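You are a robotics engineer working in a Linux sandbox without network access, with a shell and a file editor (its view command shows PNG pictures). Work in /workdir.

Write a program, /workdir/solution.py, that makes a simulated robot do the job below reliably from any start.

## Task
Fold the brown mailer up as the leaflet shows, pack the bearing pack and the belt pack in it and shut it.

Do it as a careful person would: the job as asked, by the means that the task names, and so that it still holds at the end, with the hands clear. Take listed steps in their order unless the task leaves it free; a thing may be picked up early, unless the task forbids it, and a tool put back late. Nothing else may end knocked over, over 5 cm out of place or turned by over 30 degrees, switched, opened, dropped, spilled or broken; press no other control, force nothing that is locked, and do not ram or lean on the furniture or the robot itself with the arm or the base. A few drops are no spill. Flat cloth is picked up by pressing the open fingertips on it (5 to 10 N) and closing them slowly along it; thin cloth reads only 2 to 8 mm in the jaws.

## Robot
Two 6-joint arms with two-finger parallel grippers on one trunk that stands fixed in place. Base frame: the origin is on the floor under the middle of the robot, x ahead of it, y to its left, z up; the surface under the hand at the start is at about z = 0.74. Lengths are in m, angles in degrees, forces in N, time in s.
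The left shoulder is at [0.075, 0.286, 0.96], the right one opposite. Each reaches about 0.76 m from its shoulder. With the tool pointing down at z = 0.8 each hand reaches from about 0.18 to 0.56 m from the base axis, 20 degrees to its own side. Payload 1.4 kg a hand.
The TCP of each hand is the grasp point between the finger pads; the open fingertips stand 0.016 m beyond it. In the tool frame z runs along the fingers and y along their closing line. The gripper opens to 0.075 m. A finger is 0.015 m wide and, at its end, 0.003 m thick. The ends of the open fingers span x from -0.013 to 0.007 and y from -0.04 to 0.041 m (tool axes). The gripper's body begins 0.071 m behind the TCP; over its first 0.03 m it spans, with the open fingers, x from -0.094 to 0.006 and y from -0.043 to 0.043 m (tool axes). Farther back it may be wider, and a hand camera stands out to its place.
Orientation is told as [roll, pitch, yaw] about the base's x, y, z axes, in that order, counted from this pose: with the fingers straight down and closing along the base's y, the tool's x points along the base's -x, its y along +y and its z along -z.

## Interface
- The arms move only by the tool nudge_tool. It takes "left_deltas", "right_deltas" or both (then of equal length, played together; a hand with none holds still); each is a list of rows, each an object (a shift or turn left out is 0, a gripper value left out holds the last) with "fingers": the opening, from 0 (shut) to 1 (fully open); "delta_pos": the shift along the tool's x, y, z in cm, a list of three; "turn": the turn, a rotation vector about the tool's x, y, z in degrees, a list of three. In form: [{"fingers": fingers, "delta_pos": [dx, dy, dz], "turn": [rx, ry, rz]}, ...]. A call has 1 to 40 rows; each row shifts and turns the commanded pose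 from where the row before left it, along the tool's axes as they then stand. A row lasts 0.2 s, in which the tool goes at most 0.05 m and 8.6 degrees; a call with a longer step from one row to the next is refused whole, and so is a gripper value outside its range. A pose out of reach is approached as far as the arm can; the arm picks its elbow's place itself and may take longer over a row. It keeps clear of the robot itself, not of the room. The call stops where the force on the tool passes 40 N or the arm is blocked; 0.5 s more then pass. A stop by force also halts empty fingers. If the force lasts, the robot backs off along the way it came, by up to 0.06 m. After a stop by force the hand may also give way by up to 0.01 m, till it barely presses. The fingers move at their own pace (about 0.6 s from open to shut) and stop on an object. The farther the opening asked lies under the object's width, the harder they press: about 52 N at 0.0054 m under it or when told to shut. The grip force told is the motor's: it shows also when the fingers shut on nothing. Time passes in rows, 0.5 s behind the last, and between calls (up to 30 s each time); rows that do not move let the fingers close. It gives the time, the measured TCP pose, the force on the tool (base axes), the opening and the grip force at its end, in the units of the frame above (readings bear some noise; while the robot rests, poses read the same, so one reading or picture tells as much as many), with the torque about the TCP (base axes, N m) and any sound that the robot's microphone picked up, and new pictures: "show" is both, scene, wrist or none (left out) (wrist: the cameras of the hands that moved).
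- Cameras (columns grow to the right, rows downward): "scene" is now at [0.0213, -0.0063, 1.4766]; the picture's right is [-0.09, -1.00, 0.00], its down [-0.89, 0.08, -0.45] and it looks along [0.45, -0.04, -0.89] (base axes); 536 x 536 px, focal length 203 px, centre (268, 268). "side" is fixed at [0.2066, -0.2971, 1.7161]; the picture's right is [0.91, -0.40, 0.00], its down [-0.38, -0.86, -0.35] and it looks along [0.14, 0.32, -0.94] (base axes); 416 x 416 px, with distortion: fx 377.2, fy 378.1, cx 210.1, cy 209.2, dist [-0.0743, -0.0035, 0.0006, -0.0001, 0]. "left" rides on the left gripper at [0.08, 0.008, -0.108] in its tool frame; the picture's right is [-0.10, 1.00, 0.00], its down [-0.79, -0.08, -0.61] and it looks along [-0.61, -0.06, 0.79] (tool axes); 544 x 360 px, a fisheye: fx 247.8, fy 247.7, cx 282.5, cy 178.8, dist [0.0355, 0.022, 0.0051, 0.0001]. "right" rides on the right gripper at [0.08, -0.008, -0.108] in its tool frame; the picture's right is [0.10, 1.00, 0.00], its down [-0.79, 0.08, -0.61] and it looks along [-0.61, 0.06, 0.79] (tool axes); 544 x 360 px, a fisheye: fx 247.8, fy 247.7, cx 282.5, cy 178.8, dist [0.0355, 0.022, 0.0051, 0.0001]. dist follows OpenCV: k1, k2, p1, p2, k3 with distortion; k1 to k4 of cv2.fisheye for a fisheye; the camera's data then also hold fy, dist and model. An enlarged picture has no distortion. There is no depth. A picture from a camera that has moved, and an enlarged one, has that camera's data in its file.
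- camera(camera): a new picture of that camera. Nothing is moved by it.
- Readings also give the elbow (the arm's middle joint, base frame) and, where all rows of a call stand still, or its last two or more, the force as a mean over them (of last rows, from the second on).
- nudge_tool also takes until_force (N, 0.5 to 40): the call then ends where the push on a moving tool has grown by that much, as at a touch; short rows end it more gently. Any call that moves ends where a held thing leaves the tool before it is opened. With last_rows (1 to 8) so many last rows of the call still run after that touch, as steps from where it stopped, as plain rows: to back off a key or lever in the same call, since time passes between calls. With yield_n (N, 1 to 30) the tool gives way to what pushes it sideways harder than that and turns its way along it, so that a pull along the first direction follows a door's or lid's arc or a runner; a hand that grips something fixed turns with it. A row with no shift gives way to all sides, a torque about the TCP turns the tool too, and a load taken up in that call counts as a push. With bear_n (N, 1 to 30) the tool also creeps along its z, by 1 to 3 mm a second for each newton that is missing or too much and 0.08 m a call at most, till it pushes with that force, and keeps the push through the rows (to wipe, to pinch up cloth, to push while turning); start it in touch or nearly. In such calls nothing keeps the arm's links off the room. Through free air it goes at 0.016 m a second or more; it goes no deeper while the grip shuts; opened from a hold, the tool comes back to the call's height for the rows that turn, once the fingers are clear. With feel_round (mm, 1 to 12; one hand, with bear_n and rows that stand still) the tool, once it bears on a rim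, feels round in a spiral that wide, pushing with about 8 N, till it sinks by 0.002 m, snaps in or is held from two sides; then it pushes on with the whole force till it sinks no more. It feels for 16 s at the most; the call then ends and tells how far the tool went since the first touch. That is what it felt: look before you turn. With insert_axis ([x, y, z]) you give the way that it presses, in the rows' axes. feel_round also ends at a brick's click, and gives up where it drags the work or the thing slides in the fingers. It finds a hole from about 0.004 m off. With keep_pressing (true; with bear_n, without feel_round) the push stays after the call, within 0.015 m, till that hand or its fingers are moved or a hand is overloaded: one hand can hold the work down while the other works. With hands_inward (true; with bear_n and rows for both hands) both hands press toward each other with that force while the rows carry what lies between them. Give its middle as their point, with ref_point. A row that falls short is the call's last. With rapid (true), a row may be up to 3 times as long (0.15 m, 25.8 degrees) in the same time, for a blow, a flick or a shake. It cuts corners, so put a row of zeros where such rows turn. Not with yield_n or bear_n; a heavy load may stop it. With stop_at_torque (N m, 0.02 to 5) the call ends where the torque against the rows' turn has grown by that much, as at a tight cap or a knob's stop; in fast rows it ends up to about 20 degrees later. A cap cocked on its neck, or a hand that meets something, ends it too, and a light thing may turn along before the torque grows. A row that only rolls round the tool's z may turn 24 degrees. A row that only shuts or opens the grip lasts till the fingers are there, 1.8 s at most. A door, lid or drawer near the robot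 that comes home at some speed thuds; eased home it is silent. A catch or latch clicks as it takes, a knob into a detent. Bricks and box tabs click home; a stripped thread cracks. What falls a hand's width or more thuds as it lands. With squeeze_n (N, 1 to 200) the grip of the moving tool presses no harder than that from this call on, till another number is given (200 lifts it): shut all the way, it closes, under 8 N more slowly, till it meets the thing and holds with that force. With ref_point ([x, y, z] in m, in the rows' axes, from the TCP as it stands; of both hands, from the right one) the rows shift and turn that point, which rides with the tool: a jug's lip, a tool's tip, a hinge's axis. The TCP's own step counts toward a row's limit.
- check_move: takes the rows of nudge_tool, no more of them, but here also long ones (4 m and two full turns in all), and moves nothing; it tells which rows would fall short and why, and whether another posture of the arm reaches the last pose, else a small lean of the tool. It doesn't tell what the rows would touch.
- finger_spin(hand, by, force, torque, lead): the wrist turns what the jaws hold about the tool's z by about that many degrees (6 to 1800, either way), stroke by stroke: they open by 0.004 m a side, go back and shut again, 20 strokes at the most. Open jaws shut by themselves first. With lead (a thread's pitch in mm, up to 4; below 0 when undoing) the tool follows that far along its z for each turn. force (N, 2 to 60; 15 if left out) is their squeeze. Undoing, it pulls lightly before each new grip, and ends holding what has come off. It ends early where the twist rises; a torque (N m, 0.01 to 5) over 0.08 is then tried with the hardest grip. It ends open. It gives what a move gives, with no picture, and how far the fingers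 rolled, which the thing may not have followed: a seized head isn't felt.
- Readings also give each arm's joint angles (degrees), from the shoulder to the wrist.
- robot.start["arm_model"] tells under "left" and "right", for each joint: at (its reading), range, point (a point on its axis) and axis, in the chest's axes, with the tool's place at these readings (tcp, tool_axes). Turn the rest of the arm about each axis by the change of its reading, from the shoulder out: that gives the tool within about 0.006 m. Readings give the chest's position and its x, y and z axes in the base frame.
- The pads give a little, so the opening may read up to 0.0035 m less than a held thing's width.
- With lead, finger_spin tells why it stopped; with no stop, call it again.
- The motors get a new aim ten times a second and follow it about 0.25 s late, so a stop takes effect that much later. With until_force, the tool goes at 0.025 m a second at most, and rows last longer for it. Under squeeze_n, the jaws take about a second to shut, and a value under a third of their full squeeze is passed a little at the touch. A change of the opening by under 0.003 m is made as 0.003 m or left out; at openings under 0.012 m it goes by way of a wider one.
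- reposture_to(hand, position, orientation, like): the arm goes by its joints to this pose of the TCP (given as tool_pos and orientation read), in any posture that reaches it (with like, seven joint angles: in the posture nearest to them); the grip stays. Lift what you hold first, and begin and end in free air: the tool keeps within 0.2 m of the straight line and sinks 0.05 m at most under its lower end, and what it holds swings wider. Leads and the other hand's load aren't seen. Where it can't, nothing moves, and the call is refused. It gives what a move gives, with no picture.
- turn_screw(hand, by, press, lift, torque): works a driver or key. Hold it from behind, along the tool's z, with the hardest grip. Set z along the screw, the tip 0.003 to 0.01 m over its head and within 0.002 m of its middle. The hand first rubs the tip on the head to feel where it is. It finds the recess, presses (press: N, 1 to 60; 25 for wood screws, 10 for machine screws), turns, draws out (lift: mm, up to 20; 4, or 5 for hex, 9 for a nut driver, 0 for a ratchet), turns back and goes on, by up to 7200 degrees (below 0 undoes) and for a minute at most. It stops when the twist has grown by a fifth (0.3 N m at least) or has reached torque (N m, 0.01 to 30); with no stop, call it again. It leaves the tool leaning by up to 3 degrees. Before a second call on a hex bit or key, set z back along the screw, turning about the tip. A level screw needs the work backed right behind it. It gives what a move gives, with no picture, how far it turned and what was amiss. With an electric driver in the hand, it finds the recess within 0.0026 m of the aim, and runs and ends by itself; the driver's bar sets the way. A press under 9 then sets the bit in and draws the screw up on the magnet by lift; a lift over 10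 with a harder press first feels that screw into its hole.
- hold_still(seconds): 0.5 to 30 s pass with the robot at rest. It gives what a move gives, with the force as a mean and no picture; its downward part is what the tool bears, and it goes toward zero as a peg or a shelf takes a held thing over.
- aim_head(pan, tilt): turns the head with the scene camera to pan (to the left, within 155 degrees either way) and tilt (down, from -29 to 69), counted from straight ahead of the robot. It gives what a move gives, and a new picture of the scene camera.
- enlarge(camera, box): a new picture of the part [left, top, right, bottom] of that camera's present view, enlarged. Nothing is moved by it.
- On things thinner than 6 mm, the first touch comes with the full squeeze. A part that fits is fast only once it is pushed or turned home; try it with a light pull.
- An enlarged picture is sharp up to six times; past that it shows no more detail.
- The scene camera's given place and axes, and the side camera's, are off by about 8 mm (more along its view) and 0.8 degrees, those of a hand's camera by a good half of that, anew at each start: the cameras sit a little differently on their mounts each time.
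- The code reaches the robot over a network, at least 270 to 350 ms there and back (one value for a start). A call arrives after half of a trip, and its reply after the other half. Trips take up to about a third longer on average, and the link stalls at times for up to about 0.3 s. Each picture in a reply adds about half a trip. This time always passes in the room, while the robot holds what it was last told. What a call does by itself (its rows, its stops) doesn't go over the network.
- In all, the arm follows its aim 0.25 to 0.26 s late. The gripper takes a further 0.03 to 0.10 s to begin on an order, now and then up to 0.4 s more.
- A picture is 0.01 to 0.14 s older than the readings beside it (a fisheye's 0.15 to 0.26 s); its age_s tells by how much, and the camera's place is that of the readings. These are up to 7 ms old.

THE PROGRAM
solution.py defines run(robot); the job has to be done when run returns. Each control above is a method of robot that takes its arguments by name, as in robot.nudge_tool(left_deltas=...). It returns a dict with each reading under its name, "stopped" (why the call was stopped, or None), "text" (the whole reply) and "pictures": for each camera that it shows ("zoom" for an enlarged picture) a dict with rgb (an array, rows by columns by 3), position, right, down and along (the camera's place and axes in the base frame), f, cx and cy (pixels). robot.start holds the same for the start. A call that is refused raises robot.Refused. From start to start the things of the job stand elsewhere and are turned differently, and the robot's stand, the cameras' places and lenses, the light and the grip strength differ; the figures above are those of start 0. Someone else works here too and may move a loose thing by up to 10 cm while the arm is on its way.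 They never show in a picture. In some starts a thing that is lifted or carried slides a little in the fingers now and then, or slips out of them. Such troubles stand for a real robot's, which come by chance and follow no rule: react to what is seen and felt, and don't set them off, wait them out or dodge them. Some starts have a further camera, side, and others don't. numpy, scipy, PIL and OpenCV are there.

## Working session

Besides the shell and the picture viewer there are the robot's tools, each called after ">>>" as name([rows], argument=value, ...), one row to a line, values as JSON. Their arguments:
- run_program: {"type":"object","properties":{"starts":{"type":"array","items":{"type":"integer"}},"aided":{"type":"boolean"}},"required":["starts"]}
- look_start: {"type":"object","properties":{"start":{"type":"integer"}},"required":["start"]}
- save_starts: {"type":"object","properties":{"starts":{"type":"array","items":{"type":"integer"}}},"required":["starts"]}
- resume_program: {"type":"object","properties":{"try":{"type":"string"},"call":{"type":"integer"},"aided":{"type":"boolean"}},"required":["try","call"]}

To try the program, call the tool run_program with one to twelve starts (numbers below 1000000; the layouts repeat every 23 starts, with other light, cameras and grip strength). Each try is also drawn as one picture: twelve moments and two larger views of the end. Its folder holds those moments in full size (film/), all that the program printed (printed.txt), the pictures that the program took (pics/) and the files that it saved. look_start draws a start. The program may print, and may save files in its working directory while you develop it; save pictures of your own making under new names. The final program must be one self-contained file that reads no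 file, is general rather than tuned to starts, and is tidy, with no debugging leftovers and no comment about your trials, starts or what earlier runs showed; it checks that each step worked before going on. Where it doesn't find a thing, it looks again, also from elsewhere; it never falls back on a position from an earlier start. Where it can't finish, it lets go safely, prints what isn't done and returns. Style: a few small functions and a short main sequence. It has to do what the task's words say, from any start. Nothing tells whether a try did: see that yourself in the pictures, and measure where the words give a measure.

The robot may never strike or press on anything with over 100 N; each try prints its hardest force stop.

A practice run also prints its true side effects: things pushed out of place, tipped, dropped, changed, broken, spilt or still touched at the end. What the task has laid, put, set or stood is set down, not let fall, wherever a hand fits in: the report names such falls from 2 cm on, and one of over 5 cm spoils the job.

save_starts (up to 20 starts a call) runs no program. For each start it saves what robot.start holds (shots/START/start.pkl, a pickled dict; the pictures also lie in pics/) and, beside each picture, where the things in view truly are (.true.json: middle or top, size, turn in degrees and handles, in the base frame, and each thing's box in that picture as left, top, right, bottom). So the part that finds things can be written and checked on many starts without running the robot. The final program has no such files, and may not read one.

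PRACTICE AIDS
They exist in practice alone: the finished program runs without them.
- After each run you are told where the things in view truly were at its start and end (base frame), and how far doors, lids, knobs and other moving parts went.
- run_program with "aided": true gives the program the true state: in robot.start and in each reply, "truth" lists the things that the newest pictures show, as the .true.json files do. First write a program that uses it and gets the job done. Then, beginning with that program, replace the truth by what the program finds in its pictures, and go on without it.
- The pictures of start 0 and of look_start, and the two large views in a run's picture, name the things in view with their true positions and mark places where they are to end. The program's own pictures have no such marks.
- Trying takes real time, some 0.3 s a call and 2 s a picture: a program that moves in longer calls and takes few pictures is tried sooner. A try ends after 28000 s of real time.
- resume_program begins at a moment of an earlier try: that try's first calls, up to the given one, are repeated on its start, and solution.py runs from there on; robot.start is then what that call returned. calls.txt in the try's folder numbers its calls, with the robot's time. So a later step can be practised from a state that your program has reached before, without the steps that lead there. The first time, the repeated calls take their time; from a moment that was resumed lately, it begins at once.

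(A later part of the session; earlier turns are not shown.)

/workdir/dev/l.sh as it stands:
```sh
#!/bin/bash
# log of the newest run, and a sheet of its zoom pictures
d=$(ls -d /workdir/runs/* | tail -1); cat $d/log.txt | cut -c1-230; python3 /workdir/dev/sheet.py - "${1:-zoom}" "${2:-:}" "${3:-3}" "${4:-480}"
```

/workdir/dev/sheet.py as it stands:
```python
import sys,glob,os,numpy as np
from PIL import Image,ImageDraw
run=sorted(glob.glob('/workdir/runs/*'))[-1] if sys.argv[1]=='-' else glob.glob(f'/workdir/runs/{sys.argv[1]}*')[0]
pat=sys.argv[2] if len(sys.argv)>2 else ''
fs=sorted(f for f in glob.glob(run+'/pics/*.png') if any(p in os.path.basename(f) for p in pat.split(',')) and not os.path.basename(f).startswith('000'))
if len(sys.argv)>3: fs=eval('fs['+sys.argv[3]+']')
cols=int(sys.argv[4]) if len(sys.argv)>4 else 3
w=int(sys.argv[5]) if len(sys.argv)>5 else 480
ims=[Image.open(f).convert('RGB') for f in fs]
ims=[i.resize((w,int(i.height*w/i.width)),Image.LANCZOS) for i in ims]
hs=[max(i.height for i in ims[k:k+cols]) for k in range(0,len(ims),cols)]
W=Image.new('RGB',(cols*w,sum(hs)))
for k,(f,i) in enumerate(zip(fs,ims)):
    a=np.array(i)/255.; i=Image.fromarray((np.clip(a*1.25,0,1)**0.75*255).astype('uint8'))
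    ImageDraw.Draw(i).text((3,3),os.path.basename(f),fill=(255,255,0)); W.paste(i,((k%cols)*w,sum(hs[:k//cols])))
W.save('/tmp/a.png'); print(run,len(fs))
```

```bash
cd /workdir; dev/l.sh zoom -12: 4 400; cat src/60_fold.py src/62_sides.py src/80_jobs.py
```

```text
  [128] TRUE [0.419, 0.026, 0.742] 21.0 tilt 0 front=84 frontEL=-35 frontER=-35
  seen [420.4  20.3 740.3] 20.4 
-- fold the back wall up fold_back_wall -1 7
== checkpoint pre4 call 128 t 0
129 314s r aim [165.   0.  45.] err [ 1.9 -1.  -4.4] F [ -3. -10.   2.] o 60.0 
130 317s r aim [165.   0.   5.] err [ 4.2 -5.1 -1.9] F [ 1. -5. 23.] o 59.6 
131 320s l aim [-165.  218.   51.] err [ 1.  -1.  -3.7] F [-1. -5.  3.] o 0.0 
133 330s l aim [-55.  19.  20.] err [ -2.6 -23.    3.7] F [-2.  5. 33.] o 0.0 
  [134] TRUE [0.419, 0.026, 0.741] 21.0 tilt 0 back=152 front=79 lid=2 backEL=-37 backER=-37
135 338s l aim [-165.   82.   69.] err [-1.8  2.2 -1.9] F [ 1.  6. -3.] o 0.0 
  [136] TRUE [0.419, 0.026, 0.742] 21.0 tilt 0 backEL=-25 backER=-26
138 344s r aim [208.  -0.  60.] err [3.5 1.7 3.9] F [-1. -0. -3.] o 60.0 
  [140] TRUE 
  seen [420.2  20.6 740.3] 20.4 lid=4 back=88 front=78
== checkpoint j4 call 140 t 349
  goal [407.7  47.7 740.3] -0 4
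  [147] TRUE [0.414, 0.053, 0.741] 0.0 tilt 0 front=84
  seen [415.6  47.4 740.3] -0.0 back=84 front=84
-- fold two ears in fold_ears 1 20
== checkpoint pre5 call 147 t 370
  [151] TRUE [0.41, 0.053, 0.742] 1.0 tilt 0 back=83 front=86
  seen [412.   47.2 740.3] 0.3 back=83
  [164] TRUE [0.41, 0.053, 0.741] 1.0 tilt 0 front=84 frontER=83
  seen [412.2  47.3 740.3] 0.3 frontER=84 backER=-30
== checkpoint j5 call 164 t 430
-- fold two ears in fold_ears -1 17
== checkpoint pre6 call 164 t 430
  [168] TRUE [0.408, 0.053, 0.741] 1.0 tilt 0 back=81
  seen [410.   47.7 740.3] 0.3 back=81 backER=-44
  [181] TRUE [0.409, 0.053, 0.741] 1.0 tilt 0 backEL=-33 frontEL=83
  seen [410.5  47.9 740.3] 0.0 frontEL=86 backER=-30 backEL=-34
== checkpoint j6 call 181 t 491
-- roll a side wall in roll_side_wall 1 10
== checkpoint pre7 call 181 t 491
  [185] TRUE [0.405, 0.053, 0.742] 0.0 tilt 0 back=80 front=87
  seen [406.9  47.1 740.3] -0.1 
  [191] TRUE [0.418, 0.058, 0.742] 2.0 tilt 0 back=79 front=85 backEL=-28
  seen [419.2  52.3 740.3] 1.7 backEL=-28 outerR=33
/workdir/runs/059_start0 12
# ---------------------------------------------------------------- folding

HOLD = 15


def swung(hinge, outward, radius, angle, offset=0):
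    """A point of a panel that lay along `outward` from its hinge and has risen by the angle, `offset` off its inner face."""
    return hinge + radius * (cos(angle) * outward + sin(angle) * Z) + offset * (cos(angle) * Z - sin(angle) * outward)


def with_pad(point, axes, outward, force=NO_FORCE, grip=OPEN):
    """The way that puts the pad of the open hand's outer finger at a point."""
    return Way(point - grip / 2 * axes[:, 1] * np.sign(axes[:, 1] @ outward), axes, force, grip)


def lift_edge(hand, hinge, outward, radius, axes, top):
    """Catches a flat panel's edge on a finger pad and leads it up along its arc.  The pad keeps pressing toward the hinge."""
    def on_edge(angle, push, lift):
        return with_pad(swung(hinge, outward, radius, angle), axes, outward, swung(0, outward, -push, angle, lift), 40)

    hand.press(with_pad(hinge + (radius + 9) * outward, axes, outward, grip=40).tip, axes, 3, 40)
    hand.move(*[on_edge(0, push, lift) for push, lift in ((1.5, -3), (3, -3), (4.5, -3), (5, -2), (5, -1), (5, 0))],
              *[on_edge(angle, 5, min(0.9, angle / 14)) for angle in np.r_[1:14:2, 15:top + 1:3]],
              on_edge(0.8 * top, 0, 0), on_edge(0.6 * top, 0, 0), on_edge(0.5 * top, -1, 0))


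def crease_lid(hand, holder, sail=90):
    """Bends the lid up a little by the tuck flap's edge, so that a finger fits under it."""
    holder.press(vec(0, 88, 5), tool(90, 35, -10), HOLD, SHUT)
    lift_edge(hand, vec(10, 110.5, 1.5), Y, 154, tool(sail, 15, 8 * sin(sail)), 42)
    hand.leave()
    holder.leave()


def under_tuck(angle, out=0):
    return with_pad(swung(vec(50 + out, 52.5, 1.5), Y, 186, angle), spin(max(angle - 20, 0) / 2 * X) @ tool(0, 20, 65), X)


def raise_back_wall(hand, holder):
    holder.press(vec(0, 10, 5), tool(90, 35), HOLD, 60)
    hand.fly(under_tuck(12, 70))
    hand.move(under_tuck(2.5, 50), under_tuck(2.5))
    hand.move(*[under_tuck(angle) for angle in (*range(8, 87, 6), *range(80, 31, -6))], under_tuck(32, 70))
    hand.park()
    holder.leave()


BEFORE_FRONT_WALL = [Way(vec(20, -124, height), tool(90, 35, -22), grip=SHUT) for height in (90, 14)]


def behind_front_wall(angle, force=0):
    return Way(swung(vec(20, -52.5, 1.5), -Y, 44, angle, np.interp(angle, (20, 60), (-8, -4))),
               tool(90, 35, np.interp(angle, (25, 90), (-42, -34))), swung(0, -Y, 0, angle, force), SHUT)


def lift_front_wall(hand, holder):
    """Rocks the blank onto its half raised back wall, gets a finger under the front wall and bends it up."""
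    def straddling(rock, force):
        return Way(vec(25, 52.5, 3) + spin(rock * X) @ vec(0, -12, 7), spin((10 + rock) * X) @ tool(90, 25), -force * Z, OPEN)

    hand.fly(*BEFORE_FRONT_WALL)
    holder.press(*straddling(0, 0)[:2], 2, OPEN)
    holder.move(straddling(-22, 2))
    hand.move(behind_front_wall(22), pace=15)
    holder.move(straddling(0, 4), straddling(5, 8), straddling(5, HOLD))
    hand.move(*[behind_front_wall(angle, 3) for angle in range(24, 70, 5)],
              *[behind_front_wall(angle) for angle in (55, 45, 35, 25)], *BEFORE_FRONT_WALL[::-1])
    hand.park()
    holder.leave()


def fold_front_wall(hand, holder, start=25, over=162):
    holder.press(vec(-14, 30, 5), tool(90, 35), HOLD, SHUT)
    hand.fly(*BEFORE_FRONT_WALL)
    hand.move(behind_front_wall(start),
              *[behind_front_wall(angle, np.interp(angle, (start, start + 20, 135, over), (0, 3, 4.5, 11))) for angle in np.linspace(start, over, 22)])
    hand.move(*[behind_front_wall(angle) for angle in np.linspace(over, 70, 7)])
    hand.leave()
    holder.leave()


def behind_lid(angle, out=0, force=0):
    """The shut fingers behind the lid, sliding down onto the back wall as that comes over."""
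    reach, gap = np.interp(angle, (80, 120, 131), (172, 100, 38)), np.interp(angle, (30, 100), (16, 5))
    crease = swung(vec(55 + out, 52.5, 1.5), Y, min(reach, 58), angle)
    return Way(swung(crease, Y, max(reach - 58, 0), angle + 18 * (reach > 58), -gap),
               tool(0, np.interp(angle, (10, 60, 120), (30, 15, 5)), np.interp(angle, (130, 150), (45, 22))),
               swung(0, Y, -min(force / 3, 0.4 + force / 5) * (angle > 80), angle, force), SHUT)


def behind_back_wall(angle, out=0):
    return Way(swung(vec(55 + out, 52.5, 1.5 + out / 3), Y, 42, angle, -6), tool(0, np.interp(angle, (100, 140), (-9, 5)) + out / 6, np.interp(angle, (130, 150), (45, 22))), grip=SHUT)


def fold_back_wall(hand, holder, start=10):
    holder.press(vec(165, 0, 5), tool(90, 38), HOLD, 60)
    hand.fly(behind_lid(start, 110))
    hand.move(behind_lid(start), *[behind_lid(angle, 0, np.interp(angle, (20, 50, 80, 120, 132, 158), (0, 0.9, 1, 2.2, 4, 22)))
                                   for angle in (*np.linspace(start, 120, 20), *range(123, 160, 3), 159, 159)])
    hand.move(*[behind_back_wall(angle) for angle in np.linspace(158, 55, 14)], behind_back_wall(55, 110))
    hand.park()
    holder.leave()


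ON_FRONT_WALL = Way(vec(38, -55, 34), tool(90, 38, -5))


def hold_front_wall(holder, force=10):
    tip, axes, *_ = ON_FRONT_WALL
    holder.fly(Way(tip + (12, -8, 60), axes, grip=48))
    holder.move(Way(tip - 3 * Y, axes), Way(tip, axes), Way(tip, axes, grip=SHUT))
    holder.move(Way(tip, axes, -force * Z))


def release_front_wall(holder):
    tip, axes, *_ = ON_FRONT_WALL
    holder.move(Way(tip, axes), Way(tip, axes, grip=36), Way(tip + (12, -8, 60), axes))
    holder.park()


def push_ear(hand, end, start, over, axes_at):
    """Sweeps the shut fingers round the hinge of the front (-1) or the back (+1) ear."""
    def behind(angle, out=0, force=0):
        wall = 85 if end < 0 else 80
        up, inward = swung(0, end * Y, 1, wall), swung(0, end * Y, 0, wall, 1)
        along, push = cos(angle) * X + sin(angle) * inward, cos(angle) * inward - sin(angle) * X
        return Way(vec(85 + out, end * 52.5, 1.5 + out / 3) + 22 * up + 36 * along - 4 * push, axes_at(angle), force * push, SHUT)

    rest = 0.6 * over - 25
    hand.fly(behind(start, 75))
    hand.move(behind(start, 30), *[behind(angle, 0, np.interp(angle, (20, 80), (0, 1.2))) for angle in np.linspace(start, over, 18)])
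    hand.move(*[behind(angle) for angle in np.linspace(over, rest, 7)], behind(rest, 75))


def fold_ears(hand, holder):
    hold_front_wall(holder)
    hand.look('back')
    push_ear(hand, 1, -65, 100, lambda angle: tool(0, np.interp(angle, (-20, 80), (0, 32)), 45))
    push_ear(hand, 1, 25, 155, lambda angle: tool(90, np.interp(angle, (60, 130), (36, 27)), -32))
    push_ear(hand, -1, -60, 155, lambda angle: tool(90, 35, np.interp(angle, (100, 140), (-15, -3))))
    hand.park()
    release_front_wall(holder)


def straighten_back_wall(hand):
    """The back wall sags at the least jolt; a light push sets it up again."""
    hand.fly(behind_back_wall(45, 130))
    hand.move(*[behind_back_wall(angle) for angle in (45, 70, 85, 95, 102, 102, 90, 75, 55)], behind_back_wall(55, 130))


def pushing(point, out, grip=SHUT, force=NO_FORCE):
    """The pad that lies toward the box's middle at a point."""
    return with_pad(point, tool(0, np.interp(point[0], (130, 185), (35, 15)), out), -X, force, grip)


def under_side_flap(angle, force=0):
    return pushing(swung(vec(88.2, -10, 1.5), X, 96, angle, -3), np.interp(angle, (40, 90), (45, 25)), SHUT, swung(0, X, 0, angle, force))


def over_side_flap(angle):
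    return pushing(swung(vec(85, -10, 60), X, 38, angle, -3), np.interp(angle, (90, 150), (25, 12)), np.interp(angle, (90, 135), (SHUT, OPEN)),
                   swung(0, X, 0, angle, np.interp(angle, (90, 180), (1.2, 3))))


ABOVE_SIDE_FLAP = pushing(vec(225, -10, 115), 45)


def lift_side_flap(hand, holder):
    """The holder tips the mailer up, so that a finger gets under the flap and can bend it up."""
    hand.look()
    hand.fly(pushing(vec(245, -20, 40), 45))
    holder.move(ON_FRONT_WALL._replace(tip=ON_FRONT_WALL.tip + (0, 4, 32)))
    hand.move(pushing(vec(228, -20, 7), 45), pushing(vec(188, -20, 7), 45), under_side_flap(15))
    holder.move(ON_FRONT_WALL, ON_FRONT_WALL, ON_FRONT_WALL._replace(force=-10 * Z), pace=12)
    hand.move(*[under_side_flap(angle, 1) for angle in range(20, 81, 10)], *[under_side_flap(angle) for angle in range(70, 19, -10)],
              pushing(vec(245, -20, 40), 45), ABOVE_SIDE_FLAP)


def pinch_side_wall(hand):
    """Squeezes the rolled wall together and draws it down, till its tabs click."""
    def astride(grip, force=0):
        return Way(vec(min(90 - grip / 2, 85), -8, 25), tool(0, 35), -force * Z, grip)

    hand.move(astride(30), astride(20), astride(13))
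    for force in (6, 9, 12):
        hand.move(astride(13, force / 2), astride(SHUT, force), astride(SHUT, force))
        if hand.heard('click'):
            break
        hand.move(astride(13))
    hand.move(astride(SHUT), astride(40))


def roll_side_wall(hand, holder):
    """Lifts the side flap, leads it over the ears and pinches it together."""
    hold_front_wall(holder)
    lift_side_flap(hand, holder)
    hand.look('outer')
    if hand.fold('back') < 84:
        straighten_back_wall(hand)
        hand.fly(ABOVE_SIDE_FLAP)
    hand.move(pushing(vec(225, -10, 20), 45), under_side_flap(10),
              *[under_side_flap(angle, np.interp(angle, (20, 70), (0, 1))) for angle in range(20, 91, 10)],
              *[over_side_flap(angle) for angle in range(90, 196, 7)],
              pushing(vec(45, -10, 48), 10, 58, -2 * Z), pushing(vec(48, -10, 40), 8, 48, -Z), pushing(vec(54, -10, 30), 5, 39))
    pinch_side_wall(hand)
    hand.leave(90)
    release_front_wall(holder)

# ---------------------------------------------------------------- the job

Job = namedtuple('Job', 'name methods folds')


def either_hand(work, suits=None):
    return [Method(work, side, suits) for side in SIDES]


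JOBS = [
    Job('crease the lid', either_hand(crease_lid), {'lid': 12}),
    Job('raise the back wall', either_hand(raise_back_wall), {'back': 22}),
    Job('lift the front wall', either_hand(lift_front_wall), {'front': 35}),
    Job('fold the front wall up', either_hand(fold_front_wall), {'front': 85}),
    Job('fold the back wall up', either_hand(fold_back_wall), {'back': 85, 'lid': 4}),
    *[Job('fold two ears in', [Method(fold_ears, side)], {('front ear', side): 85, ('back ear', side): 85}) for side in SIDES],
    *[Job('roll a side wall in', [Method(roll_side_wall, side)], {(kind, side): 90 for kind in ('outer', 'rim', 'inner')}) for side in SIDES],
]
```

View /tmp/a.png

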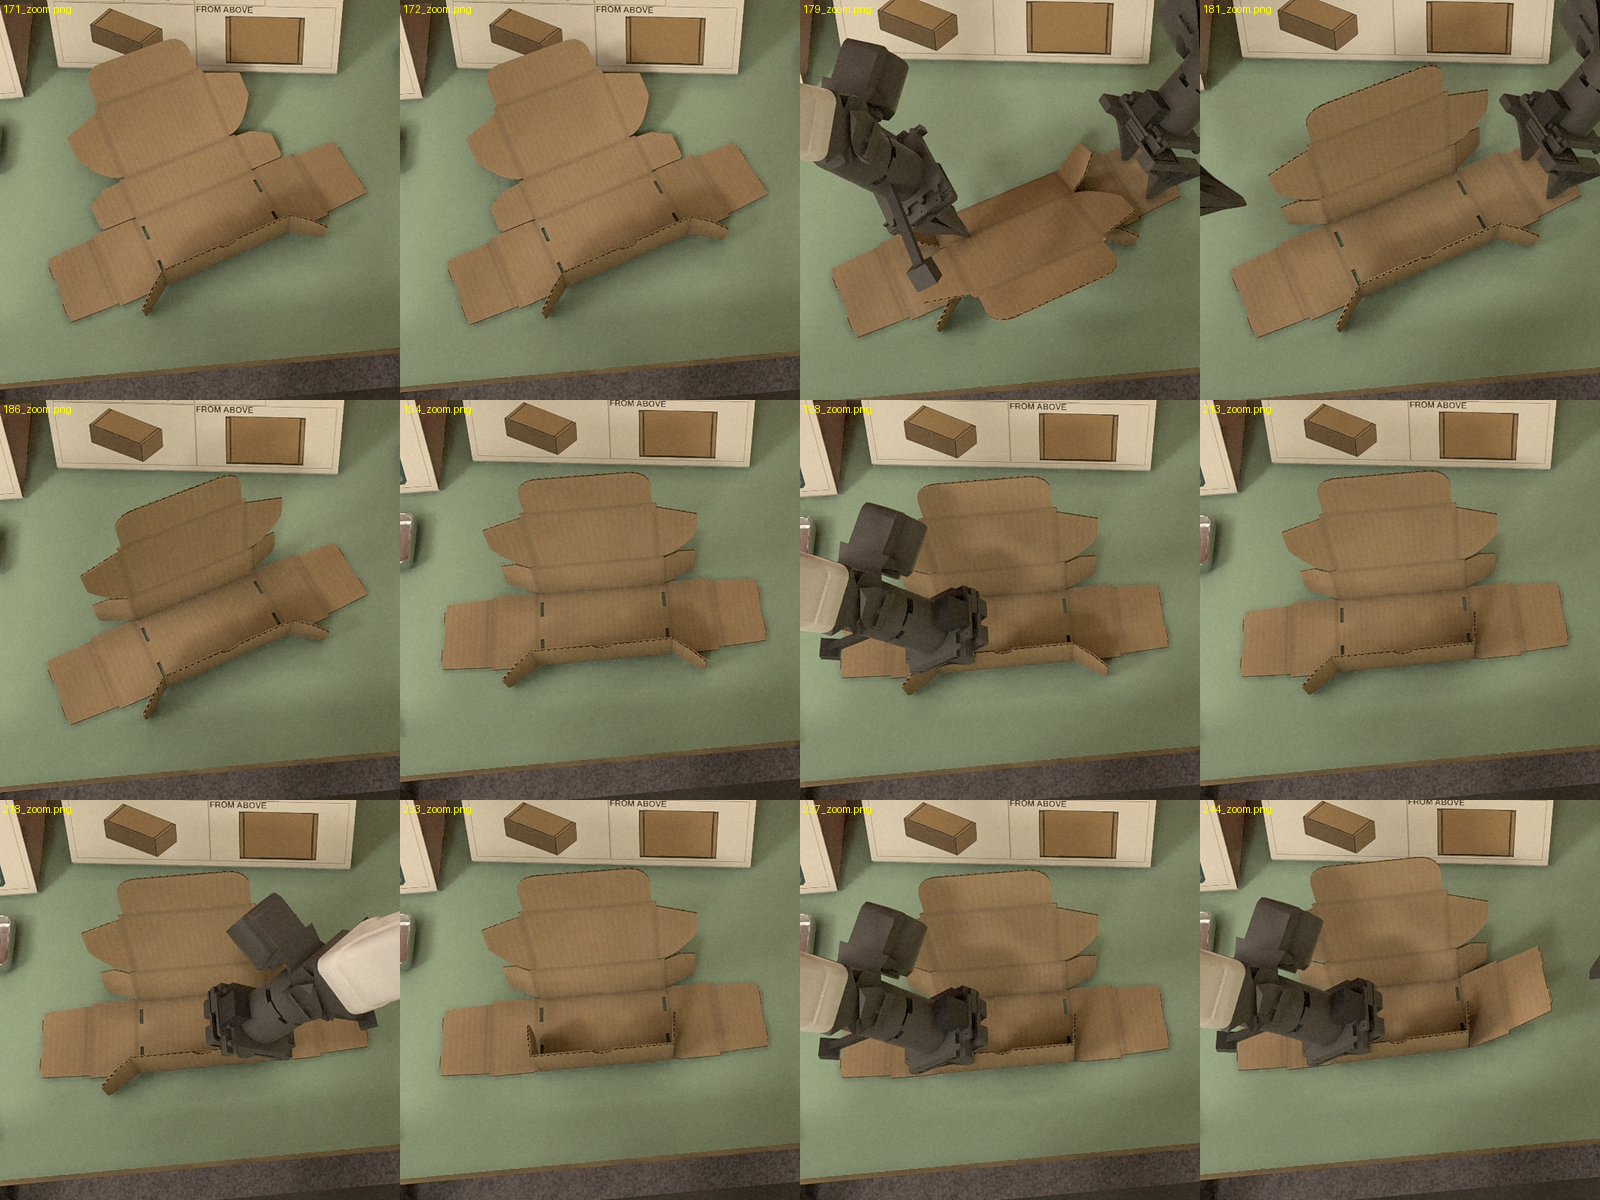

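```bash
cd /workdir; cat src/10_base.py src/40_cell.py
```

```text
"""Folds the brown mailer as its leaflet shows, packs the two packs and shuts the lid.

Lengths are in mm, angles in degrees, forces in N.  The box frame has its origin on the table under the
middle of the box's floor, X to the box's right, Y toward its lid and Z up.  A side is +1 (right) or -1 (left).
"""
import copy
import re
from collections import namedtuple

import cv2
import numpy as np
from scipy.ndimage import map_coordinates
from scipy.optimize import least_squares
from scipy.spatial.transform import Rotation

X, Y, Z = np.eye(3)
RIGHT, LEFT = 1, -1
SIDES = (RIGHT, LEFT)


class Failed(Exception):
    """A step that could not be done."""


def vec(*values):
    return np.array(values, float)


def unit(v):
    return v / np.maximum(np.linalg.norm(v, axis=-1, keepdims=True), 1e-9)


def dot(a, b):
    return (a * b).sum(-1)


def spin(rotation_vector):
    return cv2.Rodrigues(np.radians(np.asarray(rotation_vector, float)))[0]


def spin_of(matrix):
    return Rotation.from_matrix(matrix).as_rotvec(degrees=True)


def sin(angle):
    return np.sin(np.radians(angle))


def cos(angle):
    return np.cos(np.radians(angle))


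def bearing(x, y):
    return np.degrees(np.arctan2(y, x))


def wrap(angle):
    return (angle + 180) % 360 - 180


# ---------------------------------------------------------------- the mailer

CARD = 3.0
Panel = namedtuple('Panel', 'parent hinge axis outline')


def blank_panels():
    """The die line.  A panel is named by its kind, and by its side too if it comes in a pair."""
    def whole(half):
        return np.array(half + [(-x, y) for x, y in half[::-1]], float)

    def strip(x0, y0, x1, y1):
        return [(x0, -y0), (x1, -y1), (x1, y1), (x0, y0)]

    ear = [(85, 54.5), (129.5, 55), (133.4, 58.5), (133, 90.6), (110, 106.5), (85, 107.5)]
    wing = [(77, 113), (82, 113), (89, 116), (103, 126), (115.5, 140), (125.8, 156), (125.7, 188.5), (77, 205.7)]
    inner = [(153.1, 49.5), (208, 46.5), (208, 37), (210.6, 35.5), (210.6, 18.5), (208, 17)]
    panels = {
        'floor': Panel(None, 0 * X, X, whole([(88.2, -52.5), (88.2, 52.5)])),
        'front': Panel('floor', -52.5 * Y, -X, whole([(85, -52.5), (85, -110), (10.5, -110), (7.5, -102.5), (1, -99.5)])),
        'back': Panel('floor', 52.5 * Y, X, whole([(85, 52.5), (85, 110.5)])),
        'lid': Panel('back', 110.5 * Y, X, whole([(77, 110.5), (77, 212.2)])),
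        'tuck': Panel('lid', 212.2 * Y, X, whole([(72.5, 212.2), (72.5, 243), (70, 253), (62, 262), (52, 264.5)]))}
    for side in SIDES:
        for kind, parent, hinge, outline in (
                ('front ear', 'front', 85, [(x, -y) for x, y in ear]),
                ('back ear', 'back', 85, ear),
                ('wing', 'lid', 77, wing),
                ('outer', 'floor', 88.2, strip(88.2, 53.5, 146.3, 53.5)),
                ('rim', ('outer', side), 146.3, strip(146.3, 49.5, 153.1, 49.5)),
                ('inner', ('rim', side), 153.1, inner + [(x, -y) for x, y in inner[::-1]])):
            panels[kind, side] = Panel(parent, side * hinge * X, -side * Y, np.array(outline) * (side, 1.0))
    return panels


def border(outline, spacing=4):
    """Points along an outline and the outward normal at each."""
    turning = np.sign(cv2.contourArea(outline.astype('float32'), True))
    points, normals = [], []
    for a, b in zip(outline, np.roll(outline, -1, 0)):
        count = int(np.linalg.norm(b - a) / spacing)
        points += [[*(a + (b - a) * (i + 0.5) / count), 0] for i in range(count)]
        normals += [turning * unit(vec(b[1] - a[1], a[0] - b[0], 0))] * count
    return np.array(points), np.array(normals)


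def stencil(outline):
    mask = np.zeros((1200, 1200), 'uint8')
    return cv2.fillPoly(mask, [np.round(outline * 2 + 600).astype('int32')], 1).astype(bool)


def within(name, points):
    """Which points of the die line's plane lie on a panel."""
    u, v = np.clip(points[:, :2] * 2 + 600.5, 0, 1199).astype(int).T
    return STENCILS[name][v, u]


PANELS = blank_panels()
BORDERS = {name: border(panel.outline) for name, panel in PANELS.items()}
STENCILS = {name: stencil(panel.outline) for name, panel in PANELS.items()}
IS_CUT = np.concatenate([~np.any([within(other, points + 0.9 * normals) for other in PANELS if other != name], 0)
                         for name, (points, normals) in BORDERS.items()])
MIDDLE = vec(0, 45, 0)          # the flat blank's centre of mass


class Box:
    """Where the mailer lies, the direction of its Y, and how far each crease is folded."""

    def __init__(self, origin, heading, folds=None):
        self.origin, self.heading, self.folds = np.array(origin, float), heading, dict(folds or {})
        self.axes = spin((heading - 90) * Z)

    def point(self, local):
        return self.origin + np.asarray(local) @ self.axes.T

    def local(self, point):
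        return (np.asarray(point) - self.origin) @ self.axes

    def changed(self, shift=(0, 0, 0), folds=None):
        """A copy, shifted by x, y and a turn, with some folds replaced."""
        return Box(self.origin + (*shift[:2], 0), self.heading + shift[2], {**self.folds, **(folds or {})})

    def frames(self):
        """For each panel, the map from the die line to its mid-plane in the base frame."""
        frames = {None: (self.axes, self.origin + CARD / 2 * Z)}
        for name, panel in PANELS.items():
            axes, origin = frames[panel.parent]
            fold = spin(panel.axis * self.folds.get(name, 0))
            frames[name] = axes @ fold, origin + axes @ (panel.hinge - fold @ panel.hinge)
        del frames[None]
        return frames

    def edges(self):
        """Points on all panels' borders, their outward normals and their panels' normals."""
        parts = [(BORDERS[name][0] @ axes.T + origin, BORDERS[name][1] @ axes.T, np.tile(axes[:, 2], (len(BORDERS[name][0]), 1)))
                 for name, (axes, origin) in self.frames().items()]
        return [np.vstack(part) for part in zip(*parts)]

    def middle(self):
        """About where the centre of mass lies, in the box frame."""
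        return MIDDLE * (1 + 2 * cos(self.folds.get('back', 0))) / 3

    def first_hit(self, eye, points):
        """At what share of the way from the eye to each point the card is met (inf for never)."""
        nearest = np.full(len(points), np.inf)
        for name, (axes, origin) in self.frames().items():
            start, rays = (eye - origin) @ axes, (points - eye) @ axes
            share = -start[2] / (rays[:, 2] + 1e-9)
            nearest = np.where(within(name, start + rays * share[:, None]) & (share > 0), np.minimum(nearest, share), nearest)
        return nearest


# ---------------------------------------------------------------- the robot

OPEN, SHUT = 75, 0


class Cell:
    """The robot, and what is known of the table and the mailer."""

    def __init__(self, robot):
        self.robot, self.reading = robot, robot.start
        self.arms = {side: Arm(side) for side in SIDES}
        self.head, self.head_errors = View(robot.start['pictures']['scene']), np.zeros((2, 3))
        self.box = self.table = None
        self.sightings, self.sounds, self.packs = [], [], {}
        self.note(robot.start)

    def note(self, reading):
        self.reading = reading
        self.sounds += re.findall('heard: (.*)', reading['text'])
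        for arm in self.arms.values():
            arm.read(reading)

    def play(self, steps, settle=1):
        """Runs the steps of one or both arms.  Card that gives way in the fingers stops a call; the rest then follows."""
        done, count = 0, max(map(len, steps.values())) + settle
        while done < count:
            plans = {self.arms[side]: self.arms[side].rows((part + part[-1:] * count)[done:min(count, done + 40)]) for side, part in steps.items()}
            self.note(self.robot.nudge_tool(**{arm.name + '_deltas': [row for row, _ in plan] for arm, plan in plans.items()}))
            stopped = self.reading['stopped'] or ''
            gave_way = re.search(r'row (\d+).*left the tool', stopped)
            if not gave_way and (stopped or 'short' in self.reading['text']):
                self.withdraw()
                raise Failed(f'a move was cut short: {stopped or "out of reach"}')
            ran = int(gave_way[1]) if gave_way else min(40, count - done)
            for arm, plan in plans.items():
                arm.command, arm.aim, arm.going, arm.turning_point = plan[ran - 1][1]
                if gave_way:
                    tip, axes = arm.as_read
                    arm.command = tip - TIP * axes[:, 2], axes
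            done += ran

    def check_reach(self, side, ways):
        if min(self.arms[side].margin(way) for way in ways) < 0:
            raise Failed(f'the {self.arms[side].name} hand cannot reach its work')

    def move(self, side, *ways, pace=25):
        """Moves a hand along straight lines."""
        self.check_reach(side, ways)
        self.play({side: self.arms[side].steps(ways, pace)})

    def fly(self, goals):
        """Moves hands through free air, each by its ways in turn."""
        steps, starts = {}, {}
        for side, ways in goals.items():
            self.check_reach(side, ways)
            arm, steps[side] = copy.copy(self.arms[side]), []
            for way in ways:
                steps[side] += arm.glide(way)
                arm.aim = way
            starts[side] = arm.solve(steps[side][-3:][0]) if len(steps[side]) > 2 else arm.joints
        self.play(steps, settle=2)
        for side, start in starts.items():
            self.arms[side].learn_lag(self.arms[side].joints - start)

    def parking(self, side):
        return Way(vec(225, -300 * side, 930), POINTING_DOWN)

    def park(self, *sides):
        self.fly({side: [self.parking(side)] for side in sides})

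    def repose(self, side):
        """Sends a hand to its parking pose by its joints, which also makes its command known."""
        arm, way = self.arms[side], self.parking(side)
        like = list(arm.solve(way))
        self.note(self.robot.reposture_to(hand=arm.name, position=list((way.tip + TIP * Z) / 1000), orientation=[0, 0, 0],
                                          like=like[:2] + [0] + like[2:]))
        arm.command, arm.aim = (way.tip + TIP * Z, way.tool), Way(*arm.pose())
        arm.going, arm.turning_point = np.zeros(6), arm.joints

    def withdraw(self):
        """Lets go, draws both hands back along their fingers and parks them, wherever they were stopped."""
        for side, arm in self.arms.items():
            if arm.pose()[0][2] < 900:
                holding = 1 < arm.opening < 60 and self.reading[arm.name + '_grasp_force'] > 4
                rows = [{'fingers': min(arm.opening + 45, OPEN) / OPEN}] * 4 * holding + [{'delta_pos': [0, 0, -2.5]}] * 7
                self.note(self.robot.nudge_tool(**{arm.name + '_deltas': rows}))
        for side in SIDES:
            self.repose(side)

    def look(self, point, radius):
        """An enlarged picture from the head, of a ball round the point."""
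        self.head.correct(self.head_errors)
        centre, half = self.head.project(point), radius * self.head.lens['f'] / ((point - self.head.eye) @ self.head.axes[:, 2])
        corners = np.clip(np.r_[centre - half, centre + half], 0, 2 * self.head.lens['cx'])
        return View(self.robot.enlarge(camera='scene', box=[int(c) for c in corners])['pictures']['zoom']).correct(self.head_errors)

    def overview(self):
        return View(self.robot.camera(camera='scene')['pictures']['scene']).correct(self.head_errors)

    def track(self, *creases):
        """Looks where the mailer is now and how far the named creases are folded; searches for it if it was moved."""
        for attempt in range(3):
            guess = search_mailer(self.overview(), self.box, 60)[1] if attempt else self.box
            found = fit_mailer(self.look(guess.point((0, 30, 20)), 260), guess, creases)
            if found:
                self.box = found
                return
        raise Failed('the mailer is not where, or not folded as, it should be')

    def look_from_hand(self, side):
        arm = self.arms[side]
        return View(self.robot.camera(camera=arm.name)['pictures'][arm.name], arm).correct(arm.errors)


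def placed(frame, side, way):
    """A way given in a box's frame for the right hand, in the base frame; mirrored if it is for the left."""
    mirror = frame.axes * (side, 1, 1)
    return Way(frame.origin + mirror @ way.tip, mirror @ way.tool * (1, side, 1), mirror @ way.force, way.grip)


class Rehearsal:
    """Stands in for a hand and only notes the ways that it is sent."""

    def __init__(self, side):
        self.side, self.ways = side, []

    def note(self, ways):
        for way in ways:
            self.ways.append(way._replace(grip=self.ways[-1].grip) if way.grip is None and self.ways else way)

    def fly(self, *ways):
        self.note(ways)

    def move(self, *ways, pace=25):
        self.note(ways)

    def park(self):
        pass

    def look(self, *kinds):
        pass

    def fold(self, kind):
        return 0

    def heard(self, sound):
        return True

    def press(self, point, axes, force, grip):
        """Comes down on a point and presses on it."""
        self.fly(Way(point + 40 * Z, axes, grip=grip))
        self.move(Way(point + 10 * Z, axes), Way(point, axes), Way(point, axes), Way(point, axes, -force * Z), pace=12)

    def back_off(self, distance=70):
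        tip, axes, *_ = self.ways[-1]
        self.move(Way(tip, axes), Way(tip - distance * axes[:, 2], axes))

    def leave(self, distance=70):
        self.back_off(distance)
        self.park()


class Hand(Rehearsal):
    """A hand at work.  Its ways are written as for the right hand, in the mailer's frame or another."""

    def __init__(self, cell, side, frame=None):
        super().__init__(side)
        self.cell, self.arm, self.frame, self.sounds_before = cell, cell.arms[side], frame or cell.box, len(cell.sounds)

    def placed(self, ways):
        self.note(ways)
        return [placed(self.frame, self.side, way) for way in ways]

    def fly(self, *ways):
        self.cell.fly({self.side: self.placed(ways)})

    def move(self, *ways, pace=25):
        self.cell.move(self.side, *self.placed(ways), pace=pace)

    def park(self):
        self.cell.park(self.side)

    def look(self, *kinds):
        """Sets the frame anew where the mailer is seen now.  The named creases on this hand's side may have changed."""
        self.cell.track(*map(self.crease, kinds))
        self.frame = self.cell.box

    def crease(self, kind):
        return kind if kind in PANELS else (kind, self.side)

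    def fold(self, kind):
        return self.frame.folds.get(self.crease(kind), 0)

    def heard(self, sound):
        """Whether a sound was heard since this hand began its work."""
        return any(sound in text for text in self.cell.sounds[self.sounds_before:])

    def miss(self):
        """How far the fingertips are from where they were sent."""
        return (self.arm.pose()[0] - self.arm.aim.tip) @ self.frame.axes * (self.side, 1, 1)
```

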